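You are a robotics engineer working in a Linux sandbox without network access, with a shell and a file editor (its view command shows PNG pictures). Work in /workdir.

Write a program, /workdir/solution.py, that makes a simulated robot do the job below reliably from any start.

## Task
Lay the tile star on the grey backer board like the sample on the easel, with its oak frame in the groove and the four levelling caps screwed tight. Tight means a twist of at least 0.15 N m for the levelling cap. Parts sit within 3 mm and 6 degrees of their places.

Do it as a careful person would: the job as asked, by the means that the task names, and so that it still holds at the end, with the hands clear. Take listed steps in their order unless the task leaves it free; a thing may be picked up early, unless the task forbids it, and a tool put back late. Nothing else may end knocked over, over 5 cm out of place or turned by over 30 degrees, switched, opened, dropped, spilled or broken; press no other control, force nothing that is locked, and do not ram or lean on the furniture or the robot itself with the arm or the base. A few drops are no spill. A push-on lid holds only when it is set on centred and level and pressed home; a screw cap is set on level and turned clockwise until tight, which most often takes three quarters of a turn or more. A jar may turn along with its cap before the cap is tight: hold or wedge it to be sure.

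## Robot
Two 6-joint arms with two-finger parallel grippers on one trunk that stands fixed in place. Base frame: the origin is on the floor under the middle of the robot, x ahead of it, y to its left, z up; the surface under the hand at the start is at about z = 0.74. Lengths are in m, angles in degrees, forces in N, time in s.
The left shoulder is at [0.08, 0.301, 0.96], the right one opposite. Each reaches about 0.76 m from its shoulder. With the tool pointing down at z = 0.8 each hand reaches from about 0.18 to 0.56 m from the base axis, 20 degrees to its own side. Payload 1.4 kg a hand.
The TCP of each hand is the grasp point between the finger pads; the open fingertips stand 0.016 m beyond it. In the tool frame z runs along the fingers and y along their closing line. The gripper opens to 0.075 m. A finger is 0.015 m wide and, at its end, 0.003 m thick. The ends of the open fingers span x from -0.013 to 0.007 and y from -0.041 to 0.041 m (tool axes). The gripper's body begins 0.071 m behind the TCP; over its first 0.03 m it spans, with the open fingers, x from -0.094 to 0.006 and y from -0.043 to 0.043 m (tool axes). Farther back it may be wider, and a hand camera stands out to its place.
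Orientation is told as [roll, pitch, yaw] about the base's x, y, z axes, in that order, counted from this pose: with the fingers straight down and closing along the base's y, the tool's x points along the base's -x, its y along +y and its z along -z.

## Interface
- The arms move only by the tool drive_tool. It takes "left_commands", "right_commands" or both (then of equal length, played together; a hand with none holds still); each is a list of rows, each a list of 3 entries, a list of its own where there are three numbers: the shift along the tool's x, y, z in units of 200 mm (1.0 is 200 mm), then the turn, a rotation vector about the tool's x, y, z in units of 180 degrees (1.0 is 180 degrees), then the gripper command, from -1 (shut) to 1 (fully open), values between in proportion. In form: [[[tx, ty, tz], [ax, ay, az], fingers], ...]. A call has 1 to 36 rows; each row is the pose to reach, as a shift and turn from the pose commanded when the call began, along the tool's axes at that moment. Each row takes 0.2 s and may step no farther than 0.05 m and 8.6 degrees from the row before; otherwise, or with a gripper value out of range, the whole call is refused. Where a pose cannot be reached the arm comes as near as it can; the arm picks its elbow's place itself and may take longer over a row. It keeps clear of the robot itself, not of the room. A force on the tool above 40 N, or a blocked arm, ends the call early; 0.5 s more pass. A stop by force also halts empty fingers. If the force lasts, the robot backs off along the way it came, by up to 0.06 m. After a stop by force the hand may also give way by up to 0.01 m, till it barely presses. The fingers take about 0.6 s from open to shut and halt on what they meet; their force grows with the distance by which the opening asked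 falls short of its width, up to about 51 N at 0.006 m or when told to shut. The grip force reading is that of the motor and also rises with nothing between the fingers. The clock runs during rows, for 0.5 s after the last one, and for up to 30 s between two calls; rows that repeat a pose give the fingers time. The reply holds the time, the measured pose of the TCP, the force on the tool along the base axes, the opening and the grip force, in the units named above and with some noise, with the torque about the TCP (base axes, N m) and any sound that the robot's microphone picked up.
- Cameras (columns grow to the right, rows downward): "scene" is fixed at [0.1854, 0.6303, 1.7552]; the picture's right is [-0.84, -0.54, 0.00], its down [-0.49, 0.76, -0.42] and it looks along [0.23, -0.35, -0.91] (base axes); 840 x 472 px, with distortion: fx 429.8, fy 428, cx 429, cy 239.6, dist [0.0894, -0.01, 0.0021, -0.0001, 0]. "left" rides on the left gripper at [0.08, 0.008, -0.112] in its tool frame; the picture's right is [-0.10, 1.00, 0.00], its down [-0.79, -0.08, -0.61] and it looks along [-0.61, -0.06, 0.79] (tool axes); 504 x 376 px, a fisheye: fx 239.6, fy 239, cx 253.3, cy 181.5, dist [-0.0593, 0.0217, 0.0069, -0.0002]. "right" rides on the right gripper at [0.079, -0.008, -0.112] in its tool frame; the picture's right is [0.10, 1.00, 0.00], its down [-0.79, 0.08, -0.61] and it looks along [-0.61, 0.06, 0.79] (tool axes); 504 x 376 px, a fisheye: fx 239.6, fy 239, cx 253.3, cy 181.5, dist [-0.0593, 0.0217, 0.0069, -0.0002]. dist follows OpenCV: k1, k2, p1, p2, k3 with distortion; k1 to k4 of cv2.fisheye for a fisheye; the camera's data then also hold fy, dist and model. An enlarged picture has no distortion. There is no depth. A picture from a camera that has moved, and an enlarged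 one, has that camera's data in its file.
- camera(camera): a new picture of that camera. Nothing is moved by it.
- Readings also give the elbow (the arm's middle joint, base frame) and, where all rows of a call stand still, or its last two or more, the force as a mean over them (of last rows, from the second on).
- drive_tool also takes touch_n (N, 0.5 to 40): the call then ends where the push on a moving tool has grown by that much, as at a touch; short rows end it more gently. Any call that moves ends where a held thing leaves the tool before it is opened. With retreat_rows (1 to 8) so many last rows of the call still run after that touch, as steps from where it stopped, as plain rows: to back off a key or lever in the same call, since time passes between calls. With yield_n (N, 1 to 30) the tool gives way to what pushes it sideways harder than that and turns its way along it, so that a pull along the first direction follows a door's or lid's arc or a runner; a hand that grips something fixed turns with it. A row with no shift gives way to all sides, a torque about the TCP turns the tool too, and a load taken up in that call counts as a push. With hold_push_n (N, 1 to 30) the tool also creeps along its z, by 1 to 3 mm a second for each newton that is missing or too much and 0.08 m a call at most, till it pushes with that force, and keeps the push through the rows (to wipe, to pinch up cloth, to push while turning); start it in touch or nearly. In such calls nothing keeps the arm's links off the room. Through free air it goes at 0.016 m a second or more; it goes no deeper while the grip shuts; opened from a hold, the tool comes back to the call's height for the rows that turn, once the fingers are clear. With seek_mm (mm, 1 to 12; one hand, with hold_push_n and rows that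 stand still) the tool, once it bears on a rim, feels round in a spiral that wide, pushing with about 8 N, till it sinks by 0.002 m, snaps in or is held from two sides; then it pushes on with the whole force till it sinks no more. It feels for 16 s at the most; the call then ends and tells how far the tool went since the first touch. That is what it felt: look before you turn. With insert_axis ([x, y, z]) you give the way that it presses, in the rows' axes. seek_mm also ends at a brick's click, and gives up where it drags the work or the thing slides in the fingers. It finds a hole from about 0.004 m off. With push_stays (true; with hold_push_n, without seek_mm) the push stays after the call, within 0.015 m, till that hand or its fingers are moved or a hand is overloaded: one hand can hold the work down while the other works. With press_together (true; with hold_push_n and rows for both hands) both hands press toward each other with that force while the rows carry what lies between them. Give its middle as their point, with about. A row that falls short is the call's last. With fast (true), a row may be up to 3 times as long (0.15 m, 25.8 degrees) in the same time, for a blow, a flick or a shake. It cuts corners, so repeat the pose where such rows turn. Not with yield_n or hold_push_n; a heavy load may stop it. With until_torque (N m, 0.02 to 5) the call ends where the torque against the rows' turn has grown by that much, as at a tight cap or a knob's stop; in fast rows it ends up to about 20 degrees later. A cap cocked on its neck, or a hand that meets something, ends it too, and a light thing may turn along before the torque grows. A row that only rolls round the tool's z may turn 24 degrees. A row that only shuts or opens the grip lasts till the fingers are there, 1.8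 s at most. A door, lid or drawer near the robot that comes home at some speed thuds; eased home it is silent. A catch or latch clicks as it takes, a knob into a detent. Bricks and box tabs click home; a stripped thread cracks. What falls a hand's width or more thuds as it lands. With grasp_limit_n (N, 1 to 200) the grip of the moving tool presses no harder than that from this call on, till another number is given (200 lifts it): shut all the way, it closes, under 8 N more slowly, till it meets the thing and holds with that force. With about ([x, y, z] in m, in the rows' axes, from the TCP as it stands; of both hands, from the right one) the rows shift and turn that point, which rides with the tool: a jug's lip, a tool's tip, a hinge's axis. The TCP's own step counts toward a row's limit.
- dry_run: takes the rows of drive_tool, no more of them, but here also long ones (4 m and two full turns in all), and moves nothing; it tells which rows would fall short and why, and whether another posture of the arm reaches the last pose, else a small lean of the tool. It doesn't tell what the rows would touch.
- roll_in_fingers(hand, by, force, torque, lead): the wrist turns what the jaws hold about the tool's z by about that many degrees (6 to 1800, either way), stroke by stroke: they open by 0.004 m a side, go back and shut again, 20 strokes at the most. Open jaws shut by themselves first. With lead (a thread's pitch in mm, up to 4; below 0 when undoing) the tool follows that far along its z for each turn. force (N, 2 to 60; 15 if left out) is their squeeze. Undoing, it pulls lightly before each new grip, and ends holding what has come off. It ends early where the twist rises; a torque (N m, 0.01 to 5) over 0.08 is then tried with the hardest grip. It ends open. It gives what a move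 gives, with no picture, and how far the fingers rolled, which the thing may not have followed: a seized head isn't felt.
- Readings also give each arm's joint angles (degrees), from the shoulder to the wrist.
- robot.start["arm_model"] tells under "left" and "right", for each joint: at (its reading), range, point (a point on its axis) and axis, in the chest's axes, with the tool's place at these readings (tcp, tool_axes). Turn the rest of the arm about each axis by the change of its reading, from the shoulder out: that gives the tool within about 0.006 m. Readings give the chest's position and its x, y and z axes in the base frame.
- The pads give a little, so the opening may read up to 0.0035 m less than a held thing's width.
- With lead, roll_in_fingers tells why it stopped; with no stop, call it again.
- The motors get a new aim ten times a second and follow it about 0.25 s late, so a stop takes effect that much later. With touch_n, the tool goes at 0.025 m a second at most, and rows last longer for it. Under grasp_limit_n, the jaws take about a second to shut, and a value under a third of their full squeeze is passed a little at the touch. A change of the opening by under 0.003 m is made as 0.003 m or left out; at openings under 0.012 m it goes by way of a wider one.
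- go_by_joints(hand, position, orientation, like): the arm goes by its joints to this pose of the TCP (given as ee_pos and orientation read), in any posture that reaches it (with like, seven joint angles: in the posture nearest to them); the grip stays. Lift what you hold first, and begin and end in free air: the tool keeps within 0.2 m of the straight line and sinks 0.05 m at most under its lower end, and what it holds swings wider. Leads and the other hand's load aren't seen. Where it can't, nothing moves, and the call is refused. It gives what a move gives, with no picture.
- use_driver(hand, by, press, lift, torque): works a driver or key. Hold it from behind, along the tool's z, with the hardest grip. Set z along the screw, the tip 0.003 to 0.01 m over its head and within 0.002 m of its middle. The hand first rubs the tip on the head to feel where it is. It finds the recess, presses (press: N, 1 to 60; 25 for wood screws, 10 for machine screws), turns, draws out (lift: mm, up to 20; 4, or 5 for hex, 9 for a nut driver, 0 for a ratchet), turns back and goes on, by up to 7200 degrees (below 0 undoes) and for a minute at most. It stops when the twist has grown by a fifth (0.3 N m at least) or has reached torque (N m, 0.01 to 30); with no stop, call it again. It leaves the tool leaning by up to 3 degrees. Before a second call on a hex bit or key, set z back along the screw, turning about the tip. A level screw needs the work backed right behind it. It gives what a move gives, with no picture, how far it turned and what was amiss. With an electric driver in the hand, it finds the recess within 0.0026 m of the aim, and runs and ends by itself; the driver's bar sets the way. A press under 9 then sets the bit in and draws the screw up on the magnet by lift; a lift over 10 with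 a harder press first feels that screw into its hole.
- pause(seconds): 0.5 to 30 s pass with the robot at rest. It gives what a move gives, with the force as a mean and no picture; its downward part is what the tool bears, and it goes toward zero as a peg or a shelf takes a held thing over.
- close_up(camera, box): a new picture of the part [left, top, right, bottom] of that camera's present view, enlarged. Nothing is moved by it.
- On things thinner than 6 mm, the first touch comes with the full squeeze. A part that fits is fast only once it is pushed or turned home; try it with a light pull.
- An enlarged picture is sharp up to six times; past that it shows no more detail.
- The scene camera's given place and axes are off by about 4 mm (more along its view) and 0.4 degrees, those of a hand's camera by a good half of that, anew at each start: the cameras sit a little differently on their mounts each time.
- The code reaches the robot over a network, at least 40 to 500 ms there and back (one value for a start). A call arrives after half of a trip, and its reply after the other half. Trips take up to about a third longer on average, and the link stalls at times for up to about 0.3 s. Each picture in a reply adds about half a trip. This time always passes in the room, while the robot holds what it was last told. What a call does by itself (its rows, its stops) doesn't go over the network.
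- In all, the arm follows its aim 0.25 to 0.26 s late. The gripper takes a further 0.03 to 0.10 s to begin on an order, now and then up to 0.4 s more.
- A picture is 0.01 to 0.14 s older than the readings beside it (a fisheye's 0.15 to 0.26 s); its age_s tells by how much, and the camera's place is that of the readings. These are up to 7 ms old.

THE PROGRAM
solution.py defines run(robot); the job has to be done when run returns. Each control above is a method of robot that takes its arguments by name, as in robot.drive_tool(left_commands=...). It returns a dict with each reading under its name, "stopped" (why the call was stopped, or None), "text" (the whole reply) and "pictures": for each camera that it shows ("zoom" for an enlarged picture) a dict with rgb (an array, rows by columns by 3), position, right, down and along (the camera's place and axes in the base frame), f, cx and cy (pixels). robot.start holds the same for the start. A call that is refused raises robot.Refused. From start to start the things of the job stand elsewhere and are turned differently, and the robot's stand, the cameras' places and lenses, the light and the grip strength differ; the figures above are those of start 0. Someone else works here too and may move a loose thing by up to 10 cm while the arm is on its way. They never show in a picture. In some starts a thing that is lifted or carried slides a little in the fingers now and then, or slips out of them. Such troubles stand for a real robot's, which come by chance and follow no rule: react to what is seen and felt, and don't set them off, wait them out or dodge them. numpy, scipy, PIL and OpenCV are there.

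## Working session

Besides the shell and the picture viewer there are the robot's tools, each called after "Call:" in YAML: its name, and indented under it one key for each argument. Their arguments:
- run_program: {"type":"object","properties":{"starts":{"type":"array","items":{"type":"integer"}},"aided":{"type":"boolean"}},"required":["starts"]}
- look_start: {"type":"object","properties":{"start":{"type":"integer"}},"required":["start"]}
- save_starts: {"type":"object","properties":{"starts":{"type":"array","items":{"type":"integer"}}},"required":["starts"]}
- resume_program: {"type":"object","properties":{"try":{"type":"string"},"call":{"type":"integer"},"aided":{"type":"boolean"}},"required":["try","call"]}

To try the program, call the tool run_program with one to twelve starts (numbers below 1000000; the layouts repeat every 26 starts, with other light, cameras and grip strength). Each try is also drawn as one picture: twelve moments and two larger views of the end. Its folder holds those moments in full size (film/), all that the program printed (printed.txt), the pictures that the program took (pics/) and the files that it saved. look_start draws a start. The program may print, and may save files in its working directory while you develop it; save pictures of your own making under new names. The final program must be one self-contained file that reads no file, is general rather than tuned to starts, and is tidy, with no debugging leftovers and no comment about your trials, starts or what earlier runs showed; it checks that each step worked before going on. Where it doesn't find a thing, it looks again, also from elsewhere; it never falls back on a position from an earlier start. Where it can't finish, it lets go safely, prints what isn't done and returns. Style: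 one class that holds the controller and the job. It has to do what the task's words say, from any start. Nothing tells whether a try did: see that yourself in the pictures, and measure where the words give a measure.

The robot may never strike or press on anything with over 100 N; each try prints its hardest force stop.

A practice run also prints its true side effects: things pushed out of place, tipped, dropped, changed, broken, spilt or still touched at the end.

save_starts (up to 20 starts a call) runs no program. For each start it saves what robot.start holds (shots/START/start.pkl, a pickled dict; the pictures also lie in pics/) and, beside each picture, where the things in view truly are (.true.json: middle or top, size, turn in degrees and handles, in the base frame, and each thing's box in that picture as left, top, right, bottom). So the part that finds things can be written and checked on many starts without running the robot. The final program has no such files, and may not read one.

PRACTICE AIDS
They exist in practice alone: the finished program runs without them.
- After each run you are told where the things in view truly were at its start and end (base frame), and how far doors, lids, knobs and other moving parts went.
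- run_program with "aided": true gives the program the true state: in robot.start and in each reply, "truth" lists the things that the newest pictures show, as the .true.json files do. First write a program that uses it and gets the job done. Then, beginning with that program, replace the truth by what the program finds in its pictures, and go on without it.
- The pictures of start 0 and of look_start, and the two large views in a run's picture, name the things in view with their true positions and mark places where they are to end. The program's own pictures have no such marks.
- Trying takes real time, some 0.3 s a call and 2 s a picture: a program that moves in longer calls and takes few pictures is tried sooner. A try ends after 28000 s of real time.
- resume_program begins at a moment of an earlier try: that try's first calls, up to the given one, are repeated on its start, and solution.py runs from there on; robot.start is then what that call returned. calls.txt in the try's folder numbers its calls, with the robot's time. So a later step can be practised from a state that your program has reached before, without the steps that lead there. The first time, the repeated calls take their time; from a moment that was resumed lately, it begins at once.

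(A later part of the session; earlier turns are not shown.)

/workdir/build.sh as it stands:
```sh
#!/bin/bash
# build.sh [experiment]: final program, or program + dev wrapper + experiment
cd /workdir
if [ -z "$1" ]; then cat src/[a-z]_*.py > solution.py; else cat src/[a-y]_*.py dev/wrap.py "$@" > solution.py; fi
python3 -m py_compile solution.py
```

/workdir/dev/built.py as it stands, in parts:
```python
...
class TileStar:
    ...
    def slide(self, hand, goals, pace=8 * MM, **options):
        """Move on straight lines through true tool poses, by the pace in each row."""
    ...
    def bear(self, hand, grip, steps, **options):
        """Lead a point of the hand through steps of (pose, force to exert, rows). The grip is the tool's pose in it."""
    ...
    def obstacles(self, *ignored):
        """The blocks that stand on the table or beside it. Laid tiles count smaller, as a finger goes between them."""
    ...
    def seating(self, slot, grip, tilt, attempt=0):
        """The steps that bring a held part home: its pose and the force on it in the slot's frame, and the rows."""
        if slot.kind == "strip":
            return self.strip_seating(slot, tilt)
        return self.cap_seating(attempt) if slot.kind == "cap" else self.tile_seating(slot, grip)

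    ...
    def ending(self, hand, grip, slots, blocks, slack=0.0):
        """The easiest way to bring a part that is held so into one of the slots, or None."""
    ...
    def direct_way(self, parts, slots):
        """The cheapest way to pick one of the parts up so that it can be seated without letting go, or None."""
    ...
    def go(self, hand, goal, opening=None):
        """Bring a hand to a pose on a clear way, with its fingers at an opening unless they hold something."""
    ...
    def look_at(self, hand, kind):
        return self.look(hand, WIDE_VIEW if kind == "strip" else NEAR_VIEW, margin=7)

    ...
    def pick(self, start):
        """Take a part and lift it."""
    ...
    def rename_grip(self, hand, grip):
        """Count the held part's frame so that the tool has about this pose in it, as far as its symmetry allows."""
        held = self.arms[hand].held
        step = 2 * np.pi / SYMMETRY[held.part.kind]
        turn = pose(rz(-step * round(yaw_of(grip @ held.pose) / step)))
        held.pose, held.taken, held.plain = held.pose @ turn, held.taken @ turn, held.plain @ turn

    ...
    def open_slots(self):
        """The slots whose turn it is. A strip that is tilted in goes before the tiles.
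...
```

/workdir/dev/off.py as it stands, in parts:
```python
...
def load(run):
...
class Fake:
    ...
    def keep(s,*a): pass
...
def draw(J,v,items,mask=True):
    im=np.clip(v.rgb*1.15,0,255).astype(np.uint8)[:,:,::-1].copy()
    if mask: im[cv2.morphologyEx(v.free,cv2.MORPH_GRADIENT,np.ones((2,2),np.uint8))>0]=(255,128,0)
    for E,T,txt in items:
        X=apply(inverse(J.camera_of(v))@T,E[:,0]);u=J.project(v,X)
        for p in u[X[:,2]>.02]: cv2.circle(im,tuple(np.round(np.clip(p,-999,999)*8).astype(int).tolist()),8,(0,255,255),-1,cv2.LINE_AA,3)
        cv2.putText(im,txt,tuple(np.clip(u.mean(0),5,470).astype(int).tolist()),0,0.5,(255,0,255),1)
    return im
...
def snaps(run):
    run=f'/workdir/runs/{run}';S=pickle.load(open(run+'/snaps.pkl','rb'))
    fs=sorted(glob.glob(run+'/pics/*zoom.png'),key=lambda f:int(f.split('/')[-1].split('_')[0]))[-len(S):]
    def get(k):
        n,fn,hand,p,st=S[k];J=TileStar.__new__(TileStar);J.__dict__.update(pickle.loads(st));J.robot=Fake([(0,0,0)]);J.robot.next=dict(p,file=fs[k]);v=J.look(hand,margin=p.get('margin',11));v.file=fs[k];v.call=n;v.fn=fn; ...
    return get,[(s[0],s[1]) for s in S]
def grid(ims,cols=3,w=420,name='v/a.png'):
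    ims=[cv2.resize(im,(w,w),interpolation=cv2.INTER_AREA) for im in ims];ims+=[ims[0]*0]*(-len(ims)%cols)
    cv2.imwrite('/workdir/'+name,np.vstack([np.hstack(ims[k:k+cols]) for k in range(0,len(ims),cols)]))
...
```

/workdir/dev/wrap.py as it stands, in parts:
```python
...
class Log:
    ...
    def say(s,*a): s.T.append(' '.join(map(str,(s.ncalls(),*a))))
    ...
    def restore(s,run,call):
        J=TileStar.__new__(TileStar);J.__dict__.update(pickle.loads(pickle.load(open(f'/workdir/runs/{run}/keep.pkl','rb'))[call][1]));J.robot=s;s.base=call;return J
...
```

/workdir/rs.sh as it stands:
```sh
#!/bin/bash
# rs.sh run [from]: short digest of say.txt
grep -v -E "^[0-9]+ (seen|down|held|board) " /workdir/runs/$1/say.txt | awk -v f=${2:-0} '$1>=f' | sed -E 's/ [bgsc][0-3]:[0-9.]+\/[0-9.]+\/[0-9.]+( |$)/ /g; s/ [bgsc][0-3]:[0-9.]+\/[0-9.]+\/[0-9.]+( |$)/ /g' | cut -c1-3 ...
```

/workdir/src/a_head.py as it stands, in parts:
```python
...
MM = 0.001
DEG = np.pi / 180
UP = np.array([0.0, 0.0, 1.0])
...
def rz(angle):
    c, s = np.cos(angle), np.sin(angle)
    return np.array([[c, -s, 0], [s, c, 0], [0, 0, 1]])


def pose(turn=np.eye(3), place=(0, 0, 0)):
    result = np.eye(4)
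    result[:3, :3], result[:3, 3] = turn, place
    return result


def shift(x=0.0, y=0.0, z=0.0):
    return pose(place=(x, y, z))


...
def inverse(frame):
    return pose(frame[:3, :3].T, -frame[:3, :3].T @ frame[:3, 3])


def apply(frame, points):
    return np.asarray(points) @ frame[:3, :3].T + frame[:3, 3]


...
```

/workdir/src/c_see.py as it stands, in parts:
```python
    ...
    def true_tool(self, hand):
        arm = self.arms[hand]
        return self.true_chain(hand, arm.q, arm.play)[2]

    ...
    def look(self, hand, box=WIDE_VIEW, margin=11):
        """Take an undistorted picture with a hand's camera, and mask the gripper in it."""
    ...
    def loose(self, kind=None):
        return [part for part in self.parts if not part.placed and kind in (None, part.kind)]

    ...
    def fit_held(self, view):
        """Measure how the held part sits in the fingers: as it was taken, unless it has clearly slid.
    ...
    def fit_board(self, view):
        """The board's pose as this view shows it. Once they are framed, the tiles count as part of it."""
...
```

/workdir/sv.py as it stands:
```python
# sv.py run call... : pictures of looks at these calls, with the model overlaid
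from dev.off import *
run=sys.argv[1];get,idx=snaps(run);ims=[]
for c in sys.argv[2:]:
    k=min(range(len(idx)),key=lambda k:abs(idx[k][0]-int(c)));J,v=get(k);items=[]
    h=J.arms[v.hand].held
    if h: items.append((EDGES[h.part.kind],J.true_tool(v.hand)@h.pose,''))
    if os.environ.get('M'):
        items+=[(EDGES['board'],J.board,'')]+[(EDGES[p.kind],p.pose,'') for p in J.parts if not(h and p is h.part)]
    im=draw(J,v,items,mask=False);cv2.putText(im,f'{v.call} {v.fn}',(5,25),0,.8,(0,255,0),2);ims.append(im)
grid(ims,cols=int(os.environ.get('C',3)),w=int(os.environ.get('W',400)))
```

```bash
cd /workdir && ./rs.sh 037_start7; ./rs.sh 037_start10 100 | head -30
```

```text
64 SEAT strip 0 right 0 19 4.0 | miss [-0.6 1.1 0.5 0.3 0.1 -0.1] | peek pushed [-23.63 5.46 6.69] 0.022 32 | peek back [-20.33 10.77 7.84] 0.0219 31 | END s0:0.77/0.6/3.4[-3.3 0. 0.3 -0.4 0.2 -0.4]
86 SEAT blue 2 left 20 0 1.3 | miss [-2.6 -2. 0.5 0.2 0.1 -0.1] | END b2:0.93/1.0/2.2[ 1.8 -0.3 0.1 -0.4 0.3 -0.6]
99 !! Setback: a part slipped out of the fingers
108 SEAT blue 1 left 28 0 1.3 | miss [-1.1 0.7 1. 0.3 0.3 0. ] | END b1:0.97/1.0/2.0[ 1.7 -0.8 -0.3 -0.2 -0.1 0.2]
120 INSPECT b1:0.93/1.0/1.9,0.93/1.0/1.9 b2:0.91/1.0/1.8,0.92/1.0/2.2 s0:0.85/0.4/4.2,0.74/0.5/3.9
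126 SEAT blue 3 right 28 0 1.2 | miss [-2.5 2.4 4.5 0.2 0.4 -0.1] | miss [-2.9 1.2 4.3 -0. 0.2 0.2] | miss [-2.6 0.7 4.7 0.2 -0.1 0.2]
139 !! Setback: the part does not go home
148 INSPECT b1:0.93/1.0/1.9,0.93/1.0/2.0 b2:0.90/1.0/1.8,0.92/1.0/2.2 s0:0.85/0.4/0.3,0.71/0.5/3.5
154 SEAT blue 3 right 10 0 1.4 | miss [-3.1 -1.1 0.1 -0.4 0.1 0.4] | END b3:0.94/1.0/2.5[ 2.4 0.1 -0.2 0.1 -0. -0.2]
161 DRAG blue [ 0.67 -0.07] [ 0.67 -0.15] right 3 35 7.1 | push 0.93 0.19 [ 0.1 0.7 -0. 0. 0. 0.2]
173 SEAT blue 0 right 42 0 1.6 | miss [ 1.4 -0.9 -0.3 -0.3 -0.2 -0.2] | END b0:0.94/1.0/1.0[ 0.4 -0.6 0.3 -0.1 -0.2 -0.3]
184 INSPECT b0:0.91/1.0/1.2,0.86/0.9/5.7 b1:0.93/1.0/1.9,0.92/1.0/1.8 b2:0.91/1.0/1.9,0.93/1.0/2.2 b3:0.93/1.0/2.6,0.90/1.0/2.2 s0:0.80/0.4/4.3,0.83/0.5/4.9
190 SEAT green 2 right 0 0 1.2 | miss [ 0.9 1. 0.6 0.4 -0.7 -0.2] | END g2:0.87/1.0/1.2[ 0.9 0.3 -0.4 -0.1 0. -0.2]
203 SEAT green 1 right 20 0 1.3 | miss [ 1. 0.9 -0.8 0.7 0.1 0.1] | END g1:0.91/1.0/2.5[ 0.2 2.1 -0.3 -0.1 0.2 0.6]
217 SEAT green 3 right 36 0 1.3 | miss [ 1.9 1. -0.1 -0.1 -0.4 0. ] | END g3:0.91/1.0/5.7[ 4.9 1.9 -0.1 0.3 -0.1 -0.7]
230 SEAT green 0 right 42 0 2.2 | miss [ 3.9 0.4 -1.1 0.2 -0.2 -0. ] | END g0:0.92/1.0/6.2[ 2.7 4.9 -0.4 0.3 -0.3 0.9]
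244 SEAT strip 3 left 47 5 3.0
245 !! Setback: a part slipped out of the fingers
255 SEAT strip 3 right 36 5 2.0 | miss [ 11.7 -13.6 2.9 -0.9 -1.9 -2.6] | miss [ 11.8 -13.6 2.4 -0.9 -1.8 -2.4] | miss [ 12.3 -10.6 3.6 -0.4 -2.1 -2.2]
271 !! Setback: the part does not go home
282 INSPECT b0:0.92/1.0/1.0,0.87/0.9/1.2 b1:0.92/1.0/2.2,0.92/1.0/2.0 b2:0.91/1.0/2.0,0.92/1.0/2.2 b3:0.93/1.0/2.0,0.90/1.0/0.7 g0:0.86/0.8/5.0,0.88/0.8/5.5 g1:0.91/1.0/2.2,0.92/0.8/2.0 g2:0.88/1.0/5.8,0.87/1.0/5.7 g3:0.86/0.8/3.6,0.77/1.0/0.7 s0:0.78/0.4/1.0,0.84/0.5/2.0
289 SEAT strip 3 right 10 5 2.1 | miss [ 3.1 -3. 6.8 -0.2 0.2 -0.5]
296 !! Setback: the part has slid too far in the fingers
308 SEAT strip 3 right 10 5 2.1 | miss [ 1.4 -6.4 5. -0.7 0.4 -0.8] | miss [ 0.6 -5.8 4.5 -1.1 0.3 0.2] | miss [ 0.6 -6.6 4.2 -1.1 0.5 0. ]
324 !! Setback: the part does not go home
335 INSPECT b0:0.91/1.0/1.0,0.90/0.9/1.2 b1:0.92/1.0/2.2,0.93/1.0/1.8 b2:0.92/1.0/2.0,0.92/1.0/2.3 b3:0.95/1.0/2.1,0.91/1.0/0.9 g0:0.86/0.8/5.0,0.87/0.8/5.6 g1:0.91/1.0/2.2,0.91/0.8/1.9 g2:0.87/1.0/5.3,0.86/1.0/5.3 g3:0.85/0.8/1.2,0.78/1.0/0.8 s0:0.76/0.4/3.7,0.84/0.5/2.2
341 SEAT strip 3 right 20 5 2.0 | miss [ 1. -4.7 4.5 -1.4 0.3 0.6] | END b3:0.81/0.9/3.3 s3:0.76/0.8/9.1[ 3.5 4.5 -5.8 0.1 -0.1 -0.8]
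356 !! A frame strip is not in its place
356 INSPECT b0:0.91/1.0/1.0,0.90/0.9/1.1 b1:0.92/1.0/2.2,0.93/1.0/2.1 b2:0.91/1.0/2.0,0.91/1.0/2.3 b3:0.94/1.0/1.7,0.78/1.0/1.5 g0:0.89/0.8/5.1,0.92/0.7/4.7 g1:0.91/1.0/2.2,0.92/0.8/1.8 g2:0.83/1.0/5.3,0.78/1.0/4.8 g3:0.88/0.8/6.5,0.70/1.0/7.3 s0:0.79/0.4/2.5,0.83/0.5/2.6 s3:0.63/0.7/5.1,0.59/0.7/11.4
356 CLEAR strip [ 0.53 -0.13] [ 0.39 -0.51]
374 SEAT strip 3 right 20 5 2.0 | miss [ 0.6 -2.2 0.7 -0.1 0.6 -0. ] | END b3:0.93/0.8/0.9 s3:0.88/0.9/0.9[ 0.6 0.1 0.3 0. -0.2 0.1]
388 !! Setback: a part is not where it was
390 STAGE strip [0.76 0.24] [0.41 0.19] 15.2
396 !! Setback: the fingers did not get hold
398 STAGE strip [0.76 0.23] [0.41 0.19] 16.0
414 !! Setback: a part is not where it was
422 !! Setback: a part is not where it was
422 !! Not finished: too much went wrong
 | miss [-0.6 -0. -0.4 -0.1 0.1 0.1] | END b1:0.93/1.0/2.3[ 2.3 -0.2 -0.2 -0.4 -0.1 0.1]
112 !! Setback: a part slipped out of the fingers
121 SEAT blue 3 left 42 0 7.3 | miss [ 4.2 6.9 5.5 1.6 -1.2 -0.4] | miss [ 2.5 2.5 4.2 0.9 -0.3 -0.2] | miss [ 2.9 1.6 -0.9 1. -0.6 -0.2] | END b3:0.96/0.9/1.1[-0.6 -0.4 0.3 0.5 0.6 0. ]
137 STAGE blue [0.7  0.17] [0.47 0.15] 5.3
155 SEAT blue 0 right 36 0 1.6 | miss [-0.7 0.3 0.3 -0. -0.5 0.1] | END b0:0.98/1.0/0.6[ 0.3 -0.1 -0.1 -0.1 -0.1 0.4]
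168 SEAT green 2 right 0 0 1.2 | miss [ 1.2 -0.8 -0.3 0. -0.1 0.3] | END g2:0.95/1.0/4.2[ 3.7 -0.5 -0.4 0.3 -0.3 0.6]
181 SEAT green 1 right 20 0 1.2 | miss [ 0.8 -0.4 -1. -0.5 -0.3 0.4] | END g1:0.99/1.0/2.6[ 2.3 -0.8 -0.3 -0.1 0.1 -0.2]
194 SEAT green 3 right 28 0 1.4 | miss [ 0.5 -0.7 3.6 -0.1 0.2 0.4] | miss [ 0.8 -0.2 0.4 0.1 -0. 0.1] | END g3:0.99/1.0/4.0[ 3.6 0.7 -0.5 0.2 -0. -0.4]
211 !! Setback: a part slipped out of the fingers
220 SEAT green 0 right 42 0 1.6 | miss [ 1.2 0.5 -0.1 0. -0.1 0.2] | END g0:0.98/1.0/2.6[ 0.8 2.3 -0.1 -0.2 -0.7 -0.1]
233 SEAT strip 3 right 42 5 2.0 | miss [-5.3 -1. -0.5 0.1 0.8 -0.1] | END s3:0.91/0.9/3.5[ 3.3 -0.1 -0.7 -0. -0.3 0.2]
249 SEAT strip 2 left 20 5 2.1 | miss [ 2.1 -2.9 1.6 -0.5 -0.6 -0.4] | END b3:0.93/0.9/1.7 s2:0.77/0.9/2.4[ 1.2 0.4 -0.7 -0. 0.7 0.1]
264 SEAT strip 1 left 20 5 1.8 | miss [-1.6 -1.8 -1.1 0.1 0.1 0.4] | END b3:0.96/0.9/0.6 s1:0.79/0.9/1.4[-0.6 -0.8 0.4 -0.1 0.4 0. ]
278 INSPECT b0:0.97/1.0/1.7,0.96/1.0/1.6 b1:0.97/1.0/0.9,0.97/1.0/0.7 b2:0.98/1.0/1.2,0.97/1.0/0.6 b3:0.97/1.0/0.4,0.98/1.0/0.9 g0:0.95/0.8/0.8,0.98/0.6/0.4 g1:0.97/1.0/2.1,0.96/0.9/1.3 g2:0.91/1.0/1.5,0.95/1.0/1.3 g3:0.97/0.8/0.5,0.93/0.8/4.9 s0:0.86/0.4/1.5,0.85/0.5/1.9 s1:0.91/0.5/1.5,0.92/0.5/1.6 s2:0.88/1.0/1.1,0.90/0.7/0.7
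284 SEAT cap 3 right 20 0 0.1 | miss [ 0.4 -1. -0.4 -0.3 -0.1 0.2] | END b3:0.95/0.9/0.3 c3:0.87/1.0/1.6[ 0.3 -1.1 1.1 -0.2 -0.1 0. ] | stop 15 1409 0.0248 | stop 2 1411 0.0245
361 SEAT cap 0 right 28 0 0.1 | miss [-1.3 -0.4 -0.4 -0.2 0.2 0.3] | END s0:0.91/0.6/1.5 c0:0.87/1.0/2.6[-2.1 -0.3 1.5 -0.1 -0.2 0. ] | stop 117 1431 0.0248 | stop 2 1433 0.0231
444 SEAT cap 1 left 20 0 0.2 | miss [-1.1 -4.8 8.5 -0.8 0.6 0.4] | miss [ 0.1 -4.1 7.9 -1. 0.3 0.5] | miss [-0.6 -4.5 8. -1. 0.6 0.5] | miss [-1. -3.4 7.4 -0.6 0.3 0.3] | miss [-0.9 -4.8 8. -0.7 0.8 0.4] | miss [-0. -4.7 8.3 -1. 0.4 0.4] | miss [-1. -3. 7.7 -0.6 0.7 0.2] | miss [-2.2 -4.9 7.7 -1. 0.7 0.1] | miss [-0.4 -4.5 8.4 -1. 0.5 0.4] | miss [-1.7 -3.9 8.2 -0.7 0.7 0.2]
485 !! Setback: the part does not go home
495 INSPECT b0:0.98/0.6/1.9,0.98/0.7/1.4 b1:0.97/0.8/0.7,0.98/0.8/0.6 b2:0.98/1.0/1.3,0.97/1.0/0.8 b3:0.97/0.8/1.0,0.97/0.9/0.7 g0:0.96/0.7/0.6,0.98/0.5/0.3 g1:0.97/1.0/2.0,0.96/0.9/1.3 g2:0.90/1.0/1.4,0.95/1.0/1.3 g3:0.95/0.6/0.8,0.92/0.7/5.0 s0:0.82/0.4/1.4,0.86/0.5/1.8 s1:0.89/0.5/1.9,0.93/0.5/1.6 s2:0.86/0.8/0.8,0.91/0.7/0.6
502 SEAT cap 1 left 28 0 0.1 | miss [-0.7 -5.3 7.7 -0.8 0.9 0.3] | miss [ 1.2 -0.5 -1.4 -0.1 -0.2 0.3] | END g2:0.88/0.7/0.9 c1:0.73/1.0/2.5[ 2. -0.1 1.4 -0. -0.6 -0. ] | stop 13 1409 0.0248 | stop 3 1412 0.0245
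584 SEAT cap 2 right 36 0 0.0 | miss [ 2. 0.6 -0.4 0.1 -0.4 0.5] | END s3:0.91/0.6/1.1 c2:0.89/1.0/3.5[3.1 0.5 1.7 0.1 0.1 0. ] | stop 39 1439 0.0248 | stop 2 1441 0.0248
659 INSPECT b0:0.99/0.6/1.6,0.94/0.6/1.4 b1:0.94/0.7/0.6,0.99/0.6/0.8 b2:0.98/0.7/1.0,0.99/0.7/1.0 b3:0.97/0.7/0.6,0.98/0.7/0.7 g0:0.96/0.6/0.9,0.98/0.5/0.4 g1:0.97/0.9/1.9,0.94/0.7/1.2 g2:0.89/0.9/1.9,0.96/0.9/1.1 g3:0.96/0.7/0.5,0.91/0.7/5.1 s0:0.84/0.4/1.4,0.87/0.5/1.9 s1:0.89/0.5/1.4,0.93/0.5/1.2 s2:0.88/1.0/1.0,0.91/0.7/0.8
```

```bash
cd /workdir && awk '$1>=436 && $1<=512' runs/037_start10/say.txt | grep -E "seen|down|held|board|miss" | cut -c1-110 | head -50; OMP_NUM_THREADS=1 M=1 W=500 python3 sv.py 037_start10 446 450 462 504 508 514
```

```text
440 seen 0.81 1.0 [ 0.6 -1.1 -1.   0.   0.  -0. ]
442 down [ 0.7  1.2 -3.2]
446 held 0.81 0.81 [-0.1 -0.1  1.2  0.5 -1.   0. ]
446 board 0.84 0.42 [-0.7 -1.2 -0.3 -0.1  0.3 -0. ]
448 miss [-1.1 -4.8  8.5 -0.8  0.6  0.4]
450 held 0.82 0.82 [-0.2 -0.2  1.1  0.7 -1.   0. ]
450 board 0.84 0.42 [-0.5 -0.7 -0.3 -0.1  0.3  0.1]
452 miss [ 0.1 -4.1  7.9 -1.   0.3  0.5]
454 held 0.77 0.77 [-0.1 -0.1  1.2  0.6 -0.9  0. ]
454 board 0.85 0.42 [-0.5 -0.9 -0.3 -0.1  0.2  0.1]
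456 miss [-0.6 -4.5  8.  -1.   0.6  0.5]
458 held 0.83 0.83 [-0.2 -0.2  1.1  0.6 -1.  -0. ]
458 board 0.84 0.42 [-0.4 -0.8 -0.1 -0.   0.3  0.1]
460 miss [-1.  -3.4  7.4 -0.6  0.3  0.3]
462 held 0.82 0.82 [-0.2 -0.2  1.1  0.6 -1.   0. ]
462 board 0.85 0.41 [-0.7 -0.6 -0.1 -0.1  0.3  0.1]
464 miss [-0.9 -4.8  8.  -0.7  0.8  0.4]
466 held 0.81 0.81 [-0.2 -0.1  1.2  0.6 -0.9  0. ]
466 board 0.85 0.41 [-0.4 -1.  -0.4 -0.1  0.2  0.1]
468 miss [-0.  -4.7  8.3 -1.   0.4  0.4]
470 held 0.83 0.83 [-0.1 -0.1  1.2  0.5 -1.1  0. ]
470 board 0.85 0.42 [-0.6 -0.5 -0.2 -0.1  0.3  0.1]
472 miss [-1.  -3.   7.7 -0.6  0.7  0.2]
474 held 0.77 0.77 [-1.2 -1.2  1.4  0.7 -1.1  0. ]
474 board 0.83 0.43 [ 0.1 -1.1  0.6 -0.2  0.3  0.4]
476 miss [-2.2 -4.9  7.7 -1.   0.7  0.1]
478 held 0.8 0.8 [-1.3 -1.4  1.3  0.5 -1.3 -0. ]
478 board 0.84 0.41 [-0.3 -0.8 -0.5 -0.   0.3  0.1]
480 miss [-0.4 -4.5  8.4 -1.   0.5  0.4]
482 held 0.81 0.81 [-1.2 -1.3  1.4  0.8 -1.3 -0. ]
482 board 0.87 0.42 [-0.5 -0.7 -0.1 -0.1  0.3  0.1]
484 miss [-1.7 -3.9  8.2 -0.7  0.7  0.2]
490 seen 0.8 1.0 [ 2.8 -0.2 -1.   0.   0.   0. ]
495 board 0.83 0.69 [ 0.6  0.9 -0.5  0.1  0.3  0.1]
495 board 0.86 0.65 [ 1.7  1.8 -0.3 -0.   0.   0.1]
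498 seen 0.77 1.0 [ 0.6 -0.2 -0.4  0.   0.  -0. ]
500 down [ 0.9  1.2 -4.1]
504 held 0.79 0.79 [ 1.6  0.7  0.4  0.  -0.8 -0. ]
504 board 0.86 0.32 [-1.6 -0.4 -0.1 -0.4  0.5 -0.1]
506 miss [-0.7 -5.3  7.7 -0.8  0.9  0.3]
508 held 0.77 0.77 [ 1.5  0.6  0.2 -0.1 -1.  -0. ]
508 board 0.85 0.31 [-1.1 -0.1  0.9 -0.4  0.4  0. ]
510 miss [ 1.2 -0.5 -1.4 -0.1 -0.2  0.3]
```

View /workdir/v/a.png

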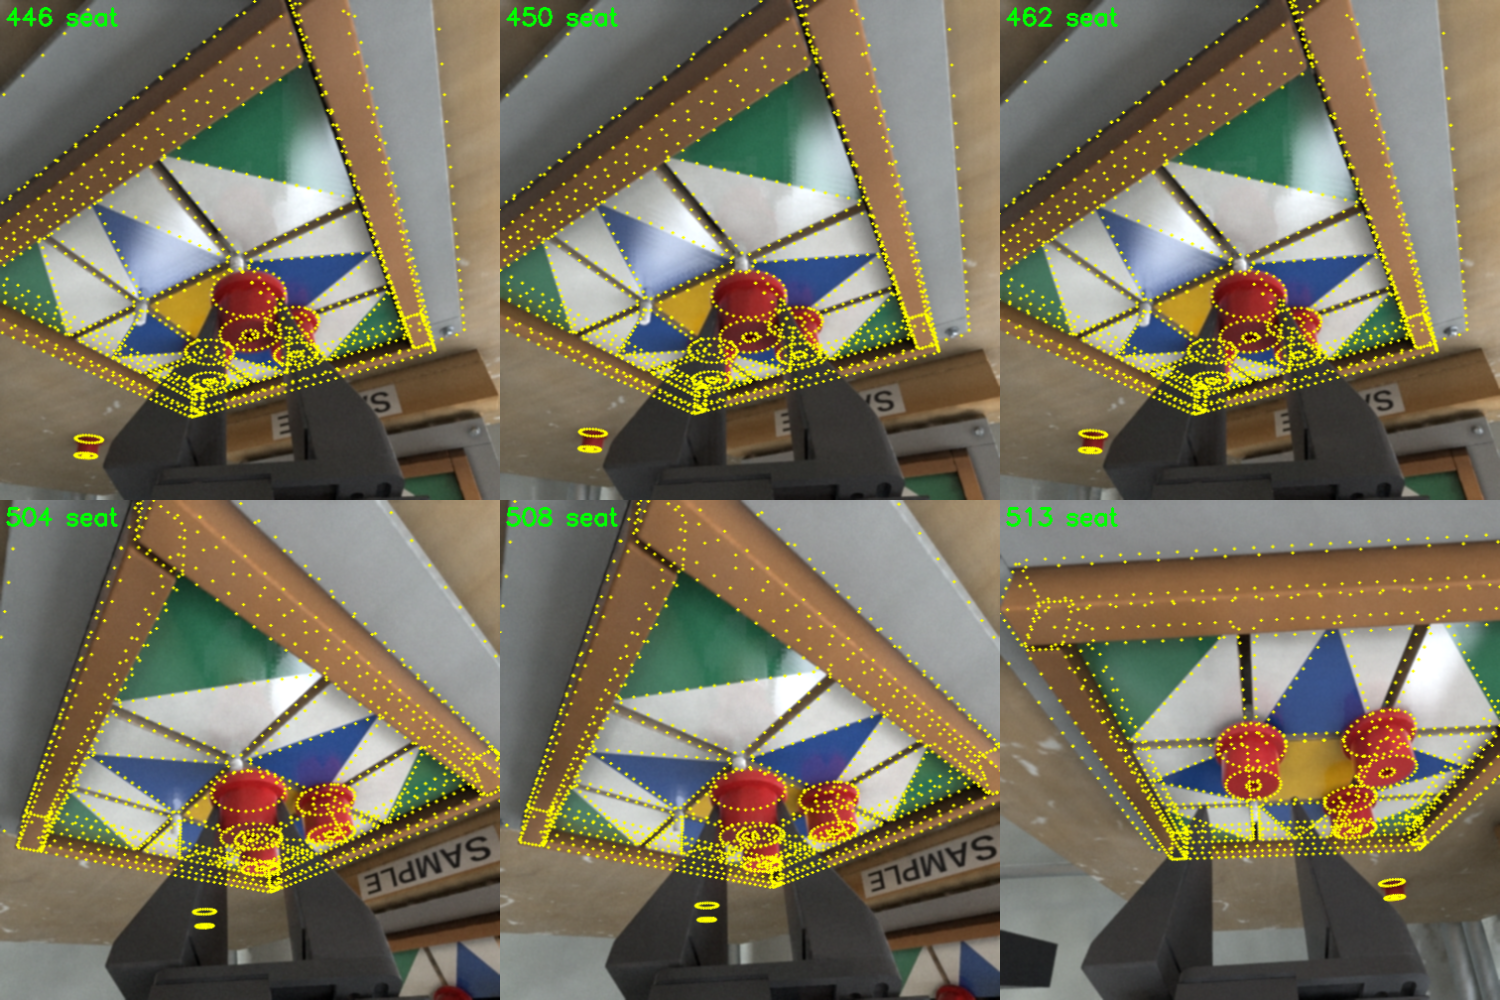

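```bash
cd /workdir && for r in runs/03[4-7]_*; do ./rs.sh $(basename $r) | grep "SEAT cap" | sed -E 's/\| END.*//' | awk -v r=$(basename $r) '{n=gsub(/miss/,"m"); printf "%s %s c%s %s lean%s n=%d ", r,$1,$4,$5,$6,n; if(n>1){for(i=9;i<=22;i++)printf "%s ",$i}; print ""}'; done
```

```text
034_start0 252 c0 left lean10 n=1 
034_start0 335 c3 right lean28 n=1 
034_start0 418 c2 right lean20 n=1 
034_start0 496 c1 left lean28 n=1 
034_start6 352 c0 left lean36 n=2 | m [ 3.3 -2.1 7.4 -0.4 -0.9 0.2] | m [-2.7 0.4 0.2 
034_start6 454 c3 right lean36 n=2 | m [-0.4 4. 6.8 1. 0.2 -0.2] | m [ 0.4 -2. -0.6 
034_start6 561 c1 left lean28 n=7 | m [-1. -3.7 7.5 -0.9 0.2 -0.1] | m [-1.5 -3.6 7.4 -0.8 
034_start6 663 c2 right lean28 n=1 
036_start1 289 c3 right lean28 n=1 
036_start1 372 c0 left lean28 n=1 
036_start1 458 c1 left lean20 n=1 
036_start1 536 c2 right lean28 n=1 
036_start14 273 c3 right lean20 n=1 
036_start14 351 c0 left lean36 n=1 
036_start14 435 c1 left lean28 n=1 
036_start14 514 c2 right lean42 n=1 
036_start19 248 c0 left lean0 n=1 
036_start19 326 c3 left lean10 n=1 
036_start19 404 c2 right lean10 n=1 
036_start19 483 c1 right lean20 n=2 | m [ 2.1 -3.3 8.1 -0.9 -0.5 0.4] | m [-1.1 0.7 -0. 
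037_start10 284 c3 right lean20 n=1 
037_start10 361 c0 right lean28 n=1 
037_start10 444 c1 left lean20 n=10 | m [-1.1 -4.8 8.5 -0.8 0.6 0.4] | m [ 0.1 -4.1 7.9 
037_start10 502 c1 left lean28 n=2 | m [-0.7 -5.3 7.7 -0.8 0.9 0.3] | m [ 1.2 -0.5 -1.4 
037_start10 584 c2 right lean36 n=1 
037_start13 271 c3 right lean28 n=1 
037_start13 354 c0 left lean28 n=1 
037_start13 437 c2 right lean20 n=1 
037_start13 521 c1 left lean50 n=2 | m [ 0.5 -1. 6.2 0.1 1.2 0.3] | m [ 1.6 0. 
037_start9 254 c0 left lean28 n=1 
037_start9 332 c3 right lean28 n=1 
037_start9 420 c1 left lean10 n=1 
037_start9 498 c2 right lean20 n=1 
```

```bash
cd /workdir && cat dev/res.py dev/e23.py | head -50; python3 -c "
import pickle;print(sorted(pickle.load(open('runs/034_start6/keep.pkl','rb')))[-14:])"; awk '$1>=550 && $1<=600' runs/034_start6/say.txt | cut -c1-100 | head -32
```

```text
def main(rb):
    J=rb.restore(RUN,CALL)
    try:
        if STEPS:
            for k in range(STEPS):
                rb.keep(J)
                try: J.step()
                except Setback as e: print('Setback',e)
        else: J.work()
    except Unfinished as e: print('Not finished',e)
def main(rb):
    J=rb.restore('034_start2',98);part=J.loose('blue')[0]
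    way=J.dragging(part);hand=way.hand;before=part.pose
    for F,n in ((1.5,2),(3,2),(6,2),(12,2)):
        J.go(hand,shift(z=0.02)@part.pose@way.grip,0.0)
        found=J.refit(J.look_at(hand,part.kind),part);start=found.pose
        rb.say('at',round(found.score,2),tw(inverse(before)@start))
        part.pose=flat(start[:2,3],TABLE,yaw_of(start))
        a=start@shift(*way.point*[0,0,1]);d=unit((way.poses[1]-way.poses[0])[:3,3])
        b=shift(*d*0.016)@a
        r=J.bear(hand,shift(*-way.point)@way.grip,[(shift(z=0.006)@a,0*UP,4),(a,-F*UP,4),(a,-F*UP,2)])
        rb.say('pressed',F,r[hand+'_contact_force'],tw(inverse(a)@J.true_tool(hand)@inverse(shift(*-way.point)@way.grip)))
        J.look_at(hand,'blue')
        r=J.bear(hand,shift(*-way.point)@way.grip,[(b,0.6*F*d-F*UP,6),(b,0.6*F*d-F*UP,2)])
        rb.say('drawn',F,r[hand+'_contact_force'],tw(inverse(a)@J.true_tool(hand)@inverse(shift(*-way.point)@way.grip)))
        J.look_at(hand,'blue')
        J.lift(hand,0.025)
    J.go(hand,shift(z=0.02)@part.pose@way.grip,0.0)
    found=J.refit(J.look_at(hand,part.kind),part);rb.say('at',round(found.score,2),tw(inverse(before)@found.pose))
[326, 342, 346, 363, 446, 465, 548, 553, 555, 592, 655, 670, 738, 744]
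552 seen 0.16 1.0 [-8.2 -8.9  2.7  0.   0.   0. ]
553 !! Setback: a part is not where it was
557 seen 0.87 1.0 [-1.3 -1.7  0.8  0.   0.  -0. ]
559 down [ 1.6  0.7 -0.7]
561 SEAT cap 1 left 28 0 0.0
563 held 0.85 0.85 [ 0.1  0.7 -0.5  0.6 -0.6 -0. ]
563 board 0.78 0.4 [-0.8 -1.   0.5 -0.1  0.2  0.1]
565 miss [-1.  -3.7  7.5 -0.9  0.2 -0.1]
567 held 0.84 0.84 [ 0.2  0.7 -0.5  0.5 -0.6  0. ]
567 board 0.79 0.4 [-0.6 -0.5  0.5 -0.1  0.1  0.2]
569 miss [-1.5 -3.6  7.4 -0.8  0.3  0.2]
571 held 0.84 0.84 [ 0.2  0.8 -0.5  0.7 -0.7 -0. ]
571 board 0.79 0.39 [-0.8 -0.6  0.2 -0.1  0.2  0.2]
573 miss [-0.2 -5.5  8.  -1.2  0.5  0.2]
575 held 0.85 0.85 [ 0.2  0.8 -0.5  0.7 -0.7 -0. ]
575 board 0.79 0.4 [ 0.2 -0.9  0.9 -0.2  0.   0.1]
577 miss [-0.7 -3.   7.4 -0.6  0.1 -0.2]
579 held 0.85 0.85 [ 0.2  0.8 -0.5  0.7 -0.6  0. ]
579 board 0.78 0.4 [-0.8 -0.7  0.2 -0.1  0.2  0.2]
581 miss [-2.4 -4.6  7.8 -1.   0.4  0.1]
583 held 0.83 0.83 [ 0.2  0.8 -0.4  0.7 -0.7 -0. ]
583 board 0.78 0.4 [-0.7 -0.8  0.4 -0.1  0.1  0.1]
585 miss [-0.4 -4.9  7.8 -0.9  0.4  0. ]
587 held 0.82 0.82 [ 0.2  0.8 -0.5  1.  -0.8 -0. ]
587 board 0.78 0.39 [-0.7 -0.6  0.5 -0.1  0.1  0.1]
589 miss [ 1.2  2.6 -0.4  0.5 -0.1  0.3]
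592 board 0.86 0.36 [-0.4  0.1  0.8 -0.   0.3  0.1]
592 END b1:0.99/0.6/1.3 b2:0.96/0.7/1.6 g0:0.99/0.6/1.2 g1:0.99/0.6/1.4 g2:0.97/0.8/0.6 s0:0.88/0.5/
594 board 0.8 0.31 [ 0.6 -1.6  0.7 -0.3  0.2 -0. ]
```

```bash
cd /workdir && cat > dev/e24.py <<'EOF'
def main(rb):
    J=rb.restore('034_start6',555);J.failures=[]
    slots=J.open_slots();st=J.direct_way(J.loose('cap'),slots);J.pick(st);hand=st.hand;held=J.arms[hand].held;part=held.part
    e=J.ending(hand,inverse(held.plain),slots,J.obstacles(part));slot=e.slot;J.rename_grip(hand,e.grip)
    J.go(hand,J.board@slot.frame@J.seating(slot,e.grip,0)[0][0]@inverse(held.pose))
    for k in range(3):
        v=J.look_at(hand,'cap');J.fit_held(v);frame,grip=J.fit_board(v)@slot.frame,inverse(held.pose)
        steps=[(frame@s,frame[:3,:3]@f,r) for s,f,r in J.seating(slot,grip,0,0)]
        def rep(t,S): rb.say(t,(apply(inverse(frame),(J.true_tool(hand)@held.pose)[:3,3])/MM).round(1),'want',(apply(inverse(frame),S[:3,3])/MM).round(1),round(J.arms[hand].play,1))
        rep('at',steps[0][0])
        J.slide(hand,[steps[0][0]@grip],pace=4*MM);rep('slid',steps[0][0])
        n=[2,3,11][k]
        J.bear(hand,grip,steps[1:n]);rep('bore',steps[n-1][0])
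        v=J.look(hand,[200,110,310,220],margin=7);rep('look',steps[n-1][0])
        v=J.look_at(hand,'cap');J.fit_held(v);f2=J.fit_board(v)@slot.frame
        rb.say('vis',(apply(inverse(f2),(J.true_tool(hand)@held.pose)[:3,3])/MM).round(1))
        J.slide(hand,[shift(z=0.012)@J.true_tool(hand),steps[0][0]@grip],pace=5*MM)
EOF
./build.sh dev/e24.py
```

```text
(no output)
```

Call:
resume_program:
  try: "034_start6"
  call: 555

```text
start 6: the program ran to its end; ended at 1271 s after 25 calls; force stops 0; side effects: star cap3 is still touched; picture: runs/038_start6/film.png
truly, at the start (base frame, m): blue and white tile middle [0.399, 0.101, 0.745], turned -67.0 degrees; green and white tile middle [0.677, -0.318, 0.745], turned 90.0 degrees; oak frame strip middle [0.589, 0.252, 0.752], turned -96.0 degrees; blue and white tile middle [0.48, 0.445, 0.745], turned -53.0 degrees; green and white tile middle [0.43, -0.2, 0.745], turned -173.0 degrees; oak frame strip middle [0.589, -0.23, 0.752], turned -85.0 degrees; blue and white tile middle [0.598, 0.464, 0.745], turned 175.0 degrees; green and white tile middle [0.565, -0.489, 0.745], turned 55.0 degrees; oak frame strip middle [0.753, 0.26, 0.752], turned 105.0 degrees; blue and white tile middle [0.393, 0.234, 0.745], turned -133.0 degrees; green and white tile middle [0.51, -0.315, 0.745], turned 13.0 degrees; oak frame strip middle [0.712, -0.116, 0.752], turned -95.0 degrees; levelling cap middle [0.515, 0.268, 0.751], turned -56.0 degrees; levelling cap middle [0.557, -0.404, 0.751], turned 49.0 degrees; levelling cap middle [0.393, 0.356, 0.751], turned 122.0 degrees; levelling cap middle [0.404, -0.299, 0.751], turned 148.0 degrees
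truly, at the end (base frame, m): blue and white tile middle [0.627, 0.01, 0.761], turned -90.0 degrees; green and white tile middle [0.626, 0.07, 0.761], turned -1.0 degrees; oak frame strip middle [0.661, 0.017, 0.763], turned -90.0 degrees; blue and white tile middle [0.565, 0.071, 0.761], turned 0.0 degrees; green and white tile middle [0.504, -0.051, 0.761], turned 180.0 degrees; oak frame strip middle [0.572, -0.086, 0.763], turned -180.0 degrees; blue and white tile middle [0.566, -0.051, 0.761], turned -180.0 degrees; green and white tile middle [0.505, 0.071, 0.761], turned 90.0 degrees; oak frame strip middle [0.559, 0.106, 0.763], turned 180.0 degrees; blue and white tile middle [0.504, 0.01, 0.761], turned 90.0 degrees; green and white tile middle [0.627, -0.051, 0.761], turned -90.0 degrees; oak frame strip middle [0.469, 0.003, 0.763], turned -90.0 degrees; levelling cap middle [0.596, 0.04, 0.777], turned -84.0 degrees; levelling cap middle [0.557, -0.404, 0.751], turned 49.0 degrees; levelling cap middle [0.538, 0.042, 0.8], turned 84.0 degrees; levelling cap middle [0.595, -0.021, 0.777], turned 94.0 degrees
```

```bash
cd /workdir && cat runs/038_start6/say.txt | cut -c1-120; OMP_NUM_THREADS=1 python3 - <<'EOF'
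from dev.off import *
get,idx=snaps('038_start6');ims=[]
for k,(c,fn) in enumerate(idx):
    J,v=get(k)
    if v.f>900:
        im=draw(J,v,[],mask=False);cv2.putText(im,f'{c}',(5,25),0,.8,(0,255,0),2);ims.append(im)
print(len(ims));grid(ims,3,420)
EOF
```

```text
557 seen 0.87 1.0 [-1.3 -1.7  0.7  0.   0.  -0. ]
559 down [ 1.5  0.6 -0.8]
563 held 0.84 0.84 [-0.2  0.3 -0.1  0.5 -0.5  0. ]
563 board 0.79 0.4 [-0.7 -1.   0.4 -0.1  0.1  0.1]
563 at [ 3.6 -1.1 22. ] want [ 0.  0. 24.] -1.0
564 slid [ 1.1 -0.1 19.4] want [ 0.  0. 24.] -1.0
565 bore [ 0.6 -0.4 12.7] want [-0.  0. 12.] -0.8
566 look [ 0.7 -0.3 12.9] want [-0.  0. 12.] -1.0
567 held 0.82 0.82 [-0.1  0.5  0.   0.4 -0.4  0. ]
567 board 0.79 0.39 [-0.3 -0.3  0.3 -0.1  0.1  0.2]
567 vis [ 0.   0.3 13.2]
569 held 0.85 0.85 [-0.1  0.4 -0.   0.4 -0.4  0. ]
569 board 0.79 0.4 [-0.4 -0.5  1.1 -0.2  0.1  0.1]
569 at [ 0.2 -0.1 21.5] want [-0.  0. 24.] -0.7
570 slid [ 1.1  0.1 21.4] want [-0.  0. 24.] 1.0
571 bore [ 1.2 -1.5 11.5] want [1.2 0.  9. ] 1.0
572 look [ 1.1 -1.5 11.5] want [1.2 0.  9. ] 0.6
573 held 0.81 0.81 [-0.   0.6  0.1  0.3 -0.4  0. ]
573 board 0.78 0.39 [-0.2  0.3 -0.5 -0.   0.2  0.2]
573 vis [ 0.4 -1.1 13.3]
575 held 0.83 0.83 [-0.1  0.4 -0.   0.5 -0.5  0. ]
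575 board 0.79 0.4 [-0.5 -0.8  0.8 -0.1  0.1  0.1]
575 at [ 1.4  0.5 20.6] want [ 0. -0. 24.] -1.0
576 slid [ 0.3 -1.1 21.7] want [ 0. -0. 24.] -0.5
577 bore [-0.  -3.2 12.4] want [ 1.2 -0.   9. ] 1.0
578 look [ 0.2 -3.3 12.4] want [ 1.2 -0.   9. ] 0.5
579 held 0.84 0.84 [-0.1  0.6  0.1  0.5 -0.5  0. ]
579 board 0.85 0.36 [-0.5  0.6 -0.   0.1  0.2  0.1]
579 vis [-1.  -3.1 13.2]
3
```

View /workdir/v/a.png

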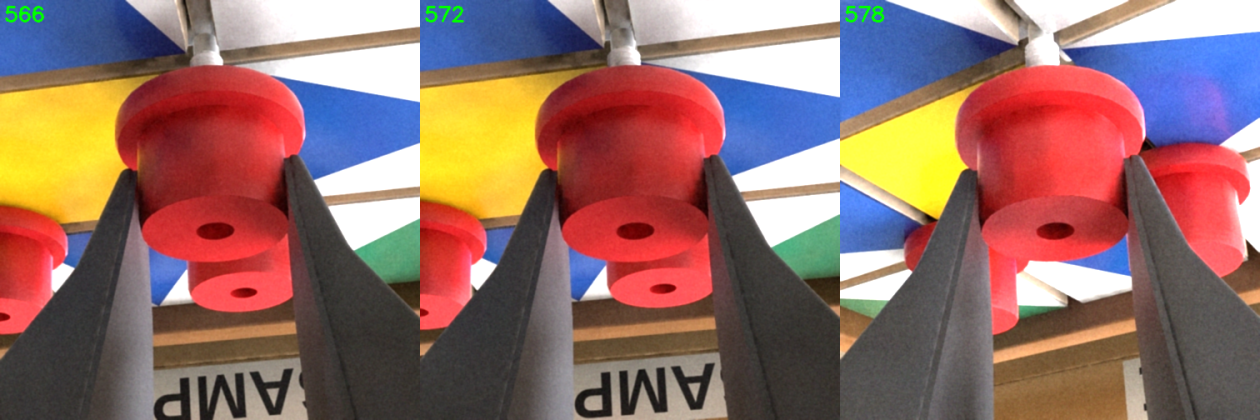

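```bash
cd /workdir && cat > dev/e24.py <<'EOF'
def rub(var,aside):
    steps = [(pose(rz(20 * DEG), aside + rise * UP), 0 * UP, rows) for rise, rows in ((0.024, 0), (0.012, 4))]
    z,F,r,f,n={'old':(0.009,1,1.2,0.4,9),'a':(0.012,1.7,1.2,0.45,9),'b':(0.012,1.5,2.2,0.5,17),'c':(0.0115,1.0,2.2,0.4,17)}[var]
    for k in range(n):
        way = rz(k * np.pi / 4)[:, 0];g=1 if n==9 else min(1,0.35+k/12)
        steps.append((pose(rz((20 - 24/(n-1) * k) * DEG), aside + g*r * MM * way + z * UP), f * way - F*UP, 1 + (k == 0)))
    return steps+[(pose(rz(-4*DEG),aside+z*UP),-2.5*UP,2)]
def main(rb):
    J=rb.restore('034_start6',555);J.failures=[]
    slots=J.open_slots();st=J.direct_way(J.loose('cap'),slots);J.pick(st);hand=st.hand;held=J.arms[hand].held;part=held.part
    e=J.ending(hand,inverse(held.plain),slots,J.obstacles(part));slot=e.slot;J.rename_grip(hand,e.grip)
    J.go(hand,J.board@slot.frame@J.seating(slot,e.grip,0)[0][0]@inverse(held.pose))
    v=J.look_at(hand,'cap');J.fit_held(v);frame,grip=J.fit_board(v)@slot.frame,inverse(held.pose)
    for var in('old','a','b','c'):
        out=[]
        for off in [(0,0),(0,0),(2,0),(0,2),(-2,0),(0,-2),(2.5,2.5),(-2.5,2.5),(-2.5,-2.5),(2.5,-2.5)]:
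            steps=[(frame@s,frame[:3,:3]@f,r) for s,f,r in rub(var,np.r_[off,0]*MM)]
            J.slide(hand,[steps[0][0]@grip],pace=4*MM)
            J.bear(hand,grip,steps[1:]);p=apply(inverse(frame),(J.true_tool(hand)@held.pose)[:3,3])/MM
            out.append(f'{off}:'+('IN' if p[2]<9 else '')+str(p.round(1)))
            J.slide(hand,[shift(z=0.012)@J.true_tool(hand),steps[0][0]@grip],pace=5*MM)
        rb.say(var,*out)
EOF
./build.sh dev/e24.py
```

```text
(no output)
```

Call:
resume_program:
  try: "034_start6"
  call: 555

```text
start 6: the program ran to its end; ended at 1619 s after 128 calls; force stops 0; side effects: star cap3 is still touched; picture: runs/039_start6/film.png
truly, at the start (base frame, m): blue and white tile middle [0.399, 0.101, 0.745], turned -67.0 degrees; green and white tile middle [0.677, -0.318, 0.745], turned 90.0 degrees; oak frame strip middle [0.589, 0.252, 0.752], turned -96.0 degrees; blue and white tile middle [0.48, 0.445, 0.745], turned -53.0 degrees; green and white tile middle [0.43, -0.2, 0.745], turned -173.0 degrees; oak frame strip middle [0.589, -0.23, 0.752], turned -85.0 degrees; blue and white tile middle [0.598, 0.464, 0.745], turned 175.0 degrees; green and white tile middle [0.565, -0.489, 0.745], turned 55.0 degrees; oak frame strip middle [0.753, 0.26, 0.752], turned 105.0 degrees; blue and white tile middle [0.393, 0.234, 0.745], turned -133.0 degrees; green and white tile middle [0.51, -0.315, 0.745], turned 13.0 degrees; oak frame strip middle [0.712, -0.116, 0.752], turned -95.0 degrees; levelling cap middle [0.515, 0.268, 0.751], turned -56.0 degrees; levelling cap middle [0.557, -0.404, 0.751], turned 49.0 degrees; levelling cap middle [0.393, 0.356, 0.751], turned 122.0 degrees; levelling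 cap middle [0.404, -0.299, 0.751], turned 148.0 degrees
truly, at the end (base frame, m): blue and white tile middle [0.627, 0.01, 0.761], turned -90.0 degrees; green and white tile middle [0.626, 0.07, 0.761], turned -1.0 degrees; oak frame strip middle [0.661, 0.017, 0.763], turned -90.0 degrees; blue and white tile middle [0.565, 0.071, 0.761], turned 0.0 degrees; green and white tile middle [0.504, -0.051, 0.761], turned 180.0 degrees; oak frame strip middle [0.572, -0.086, 0.763], turned -180.0 degrees; blue and white tile middle [0.566, -0.051, 0.761], turned -180.0 degrees; green and white tile middle [0.505, 0.071, 0.761], turned 90.0 degrees; oak frame strip middle [0.559, 0.106, 0.763], turned 180.0 degrees; blue and white tile middle [0.504, 0.01, 0.761], turned 90.0 degrees; green and white tile middle [0.627, -0.051, 0.761], turned -90.0 degrees; oak frame strip middle [0.469, 0.003, 0.763], turned -90.0 degrees; levelling cap middle [0.596, 0.04, 0.777], turned -84.0 degrees; levelling cap middle [0.557, -0.404, 0.751], turned 49.0 degrees; levelling cap middle [0.539, 0.043, 0.799], turned 79.0 degrees; levelling cap middle [0.595, -0.021, 0.777], turned 94.0 degrees
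```

```bash
cd /workdir && tail -4 runs/039_start6/say.txt
```

```text
593 old (0, 0):[-3.  -1.5 11.7] (0, 0):[-2.7 -2.  11.6] (2, 0):[-0.3 -2.7 12.2] (0, 2):IN[-0.1  3.3  3.6] (-2, 0):[-4.  -1.2 12. ] (0, -2):[-2.6 -4.5 12. ] (2.5, 2.5):IN[0.2 2.5 4.7] (-2.5, 2.5):[-5.3  0.4 11.8] (-2.5, -2.5):[-6.3 -4.1 11.8] (2.5, -2.5):[-0.3 -5.3 11.7]
623 a (0, 0):IN[-0.2  3.   4.1] (0, 0):IN[-0.1  3.2  4.5] (2, 0):IN[1.4 2.6 4. ] (0, 2):IN[-0.   3.3  4.4] (-2, 0):[-4.1 -0.7 12.2] (0, -2):[-2.5 -1.8 12. ] (2.5, 2.5):IN[0.7 2.6 4.4] (-2.5, 2.5):[-4.2  2.5 11.9] (-2.5, -2.5):[-4.  -2.6 12.1] (2.5, -2.5):[-0.2 -3.4 12. ]
653 b (0, 0):[-0.3 -2.5 12.3] (0, 0):[-2.4 -1.9 12.1] (2, 0):[-0.9 -2.2 11.9] (0, 2):IN[-0.2  3.   4.3] (-2, 0):[-3.8 -1.1 12. ] (0, -2):[-1.5 -2.7 11.9] (2.5, 2.5):IN[0.6 2.6 4.3] (-2.5, 2.5):[-3.8  1.6 11.9] (-2.5, -2.5):[-4.5 -3.3 11.9] (2.5, -2.5):[-0.1 -4.2 11.9]
683 c (0, 0):IN[-0.2  3.2  4.5] (0, 0):[-0.9 -2.5 12.1] (2, 0):[ 1.5 -2.8 12.1] (0, 2):IN[0.1 3.2 4.1] (-2, 0):[-4.5 -1.2 11.9] (0, -2):[-2.5 -3.8 12.1] (2.5, 2.5):IN[0.2 2.6 4.4] (-2.5, 2.5):[-4.3  0.2 12. ] (-2.5, -2.5):[-2.7 -5.3 12.5] (2.5, -2.5):[ 0.7 -4.6 12.1]
```

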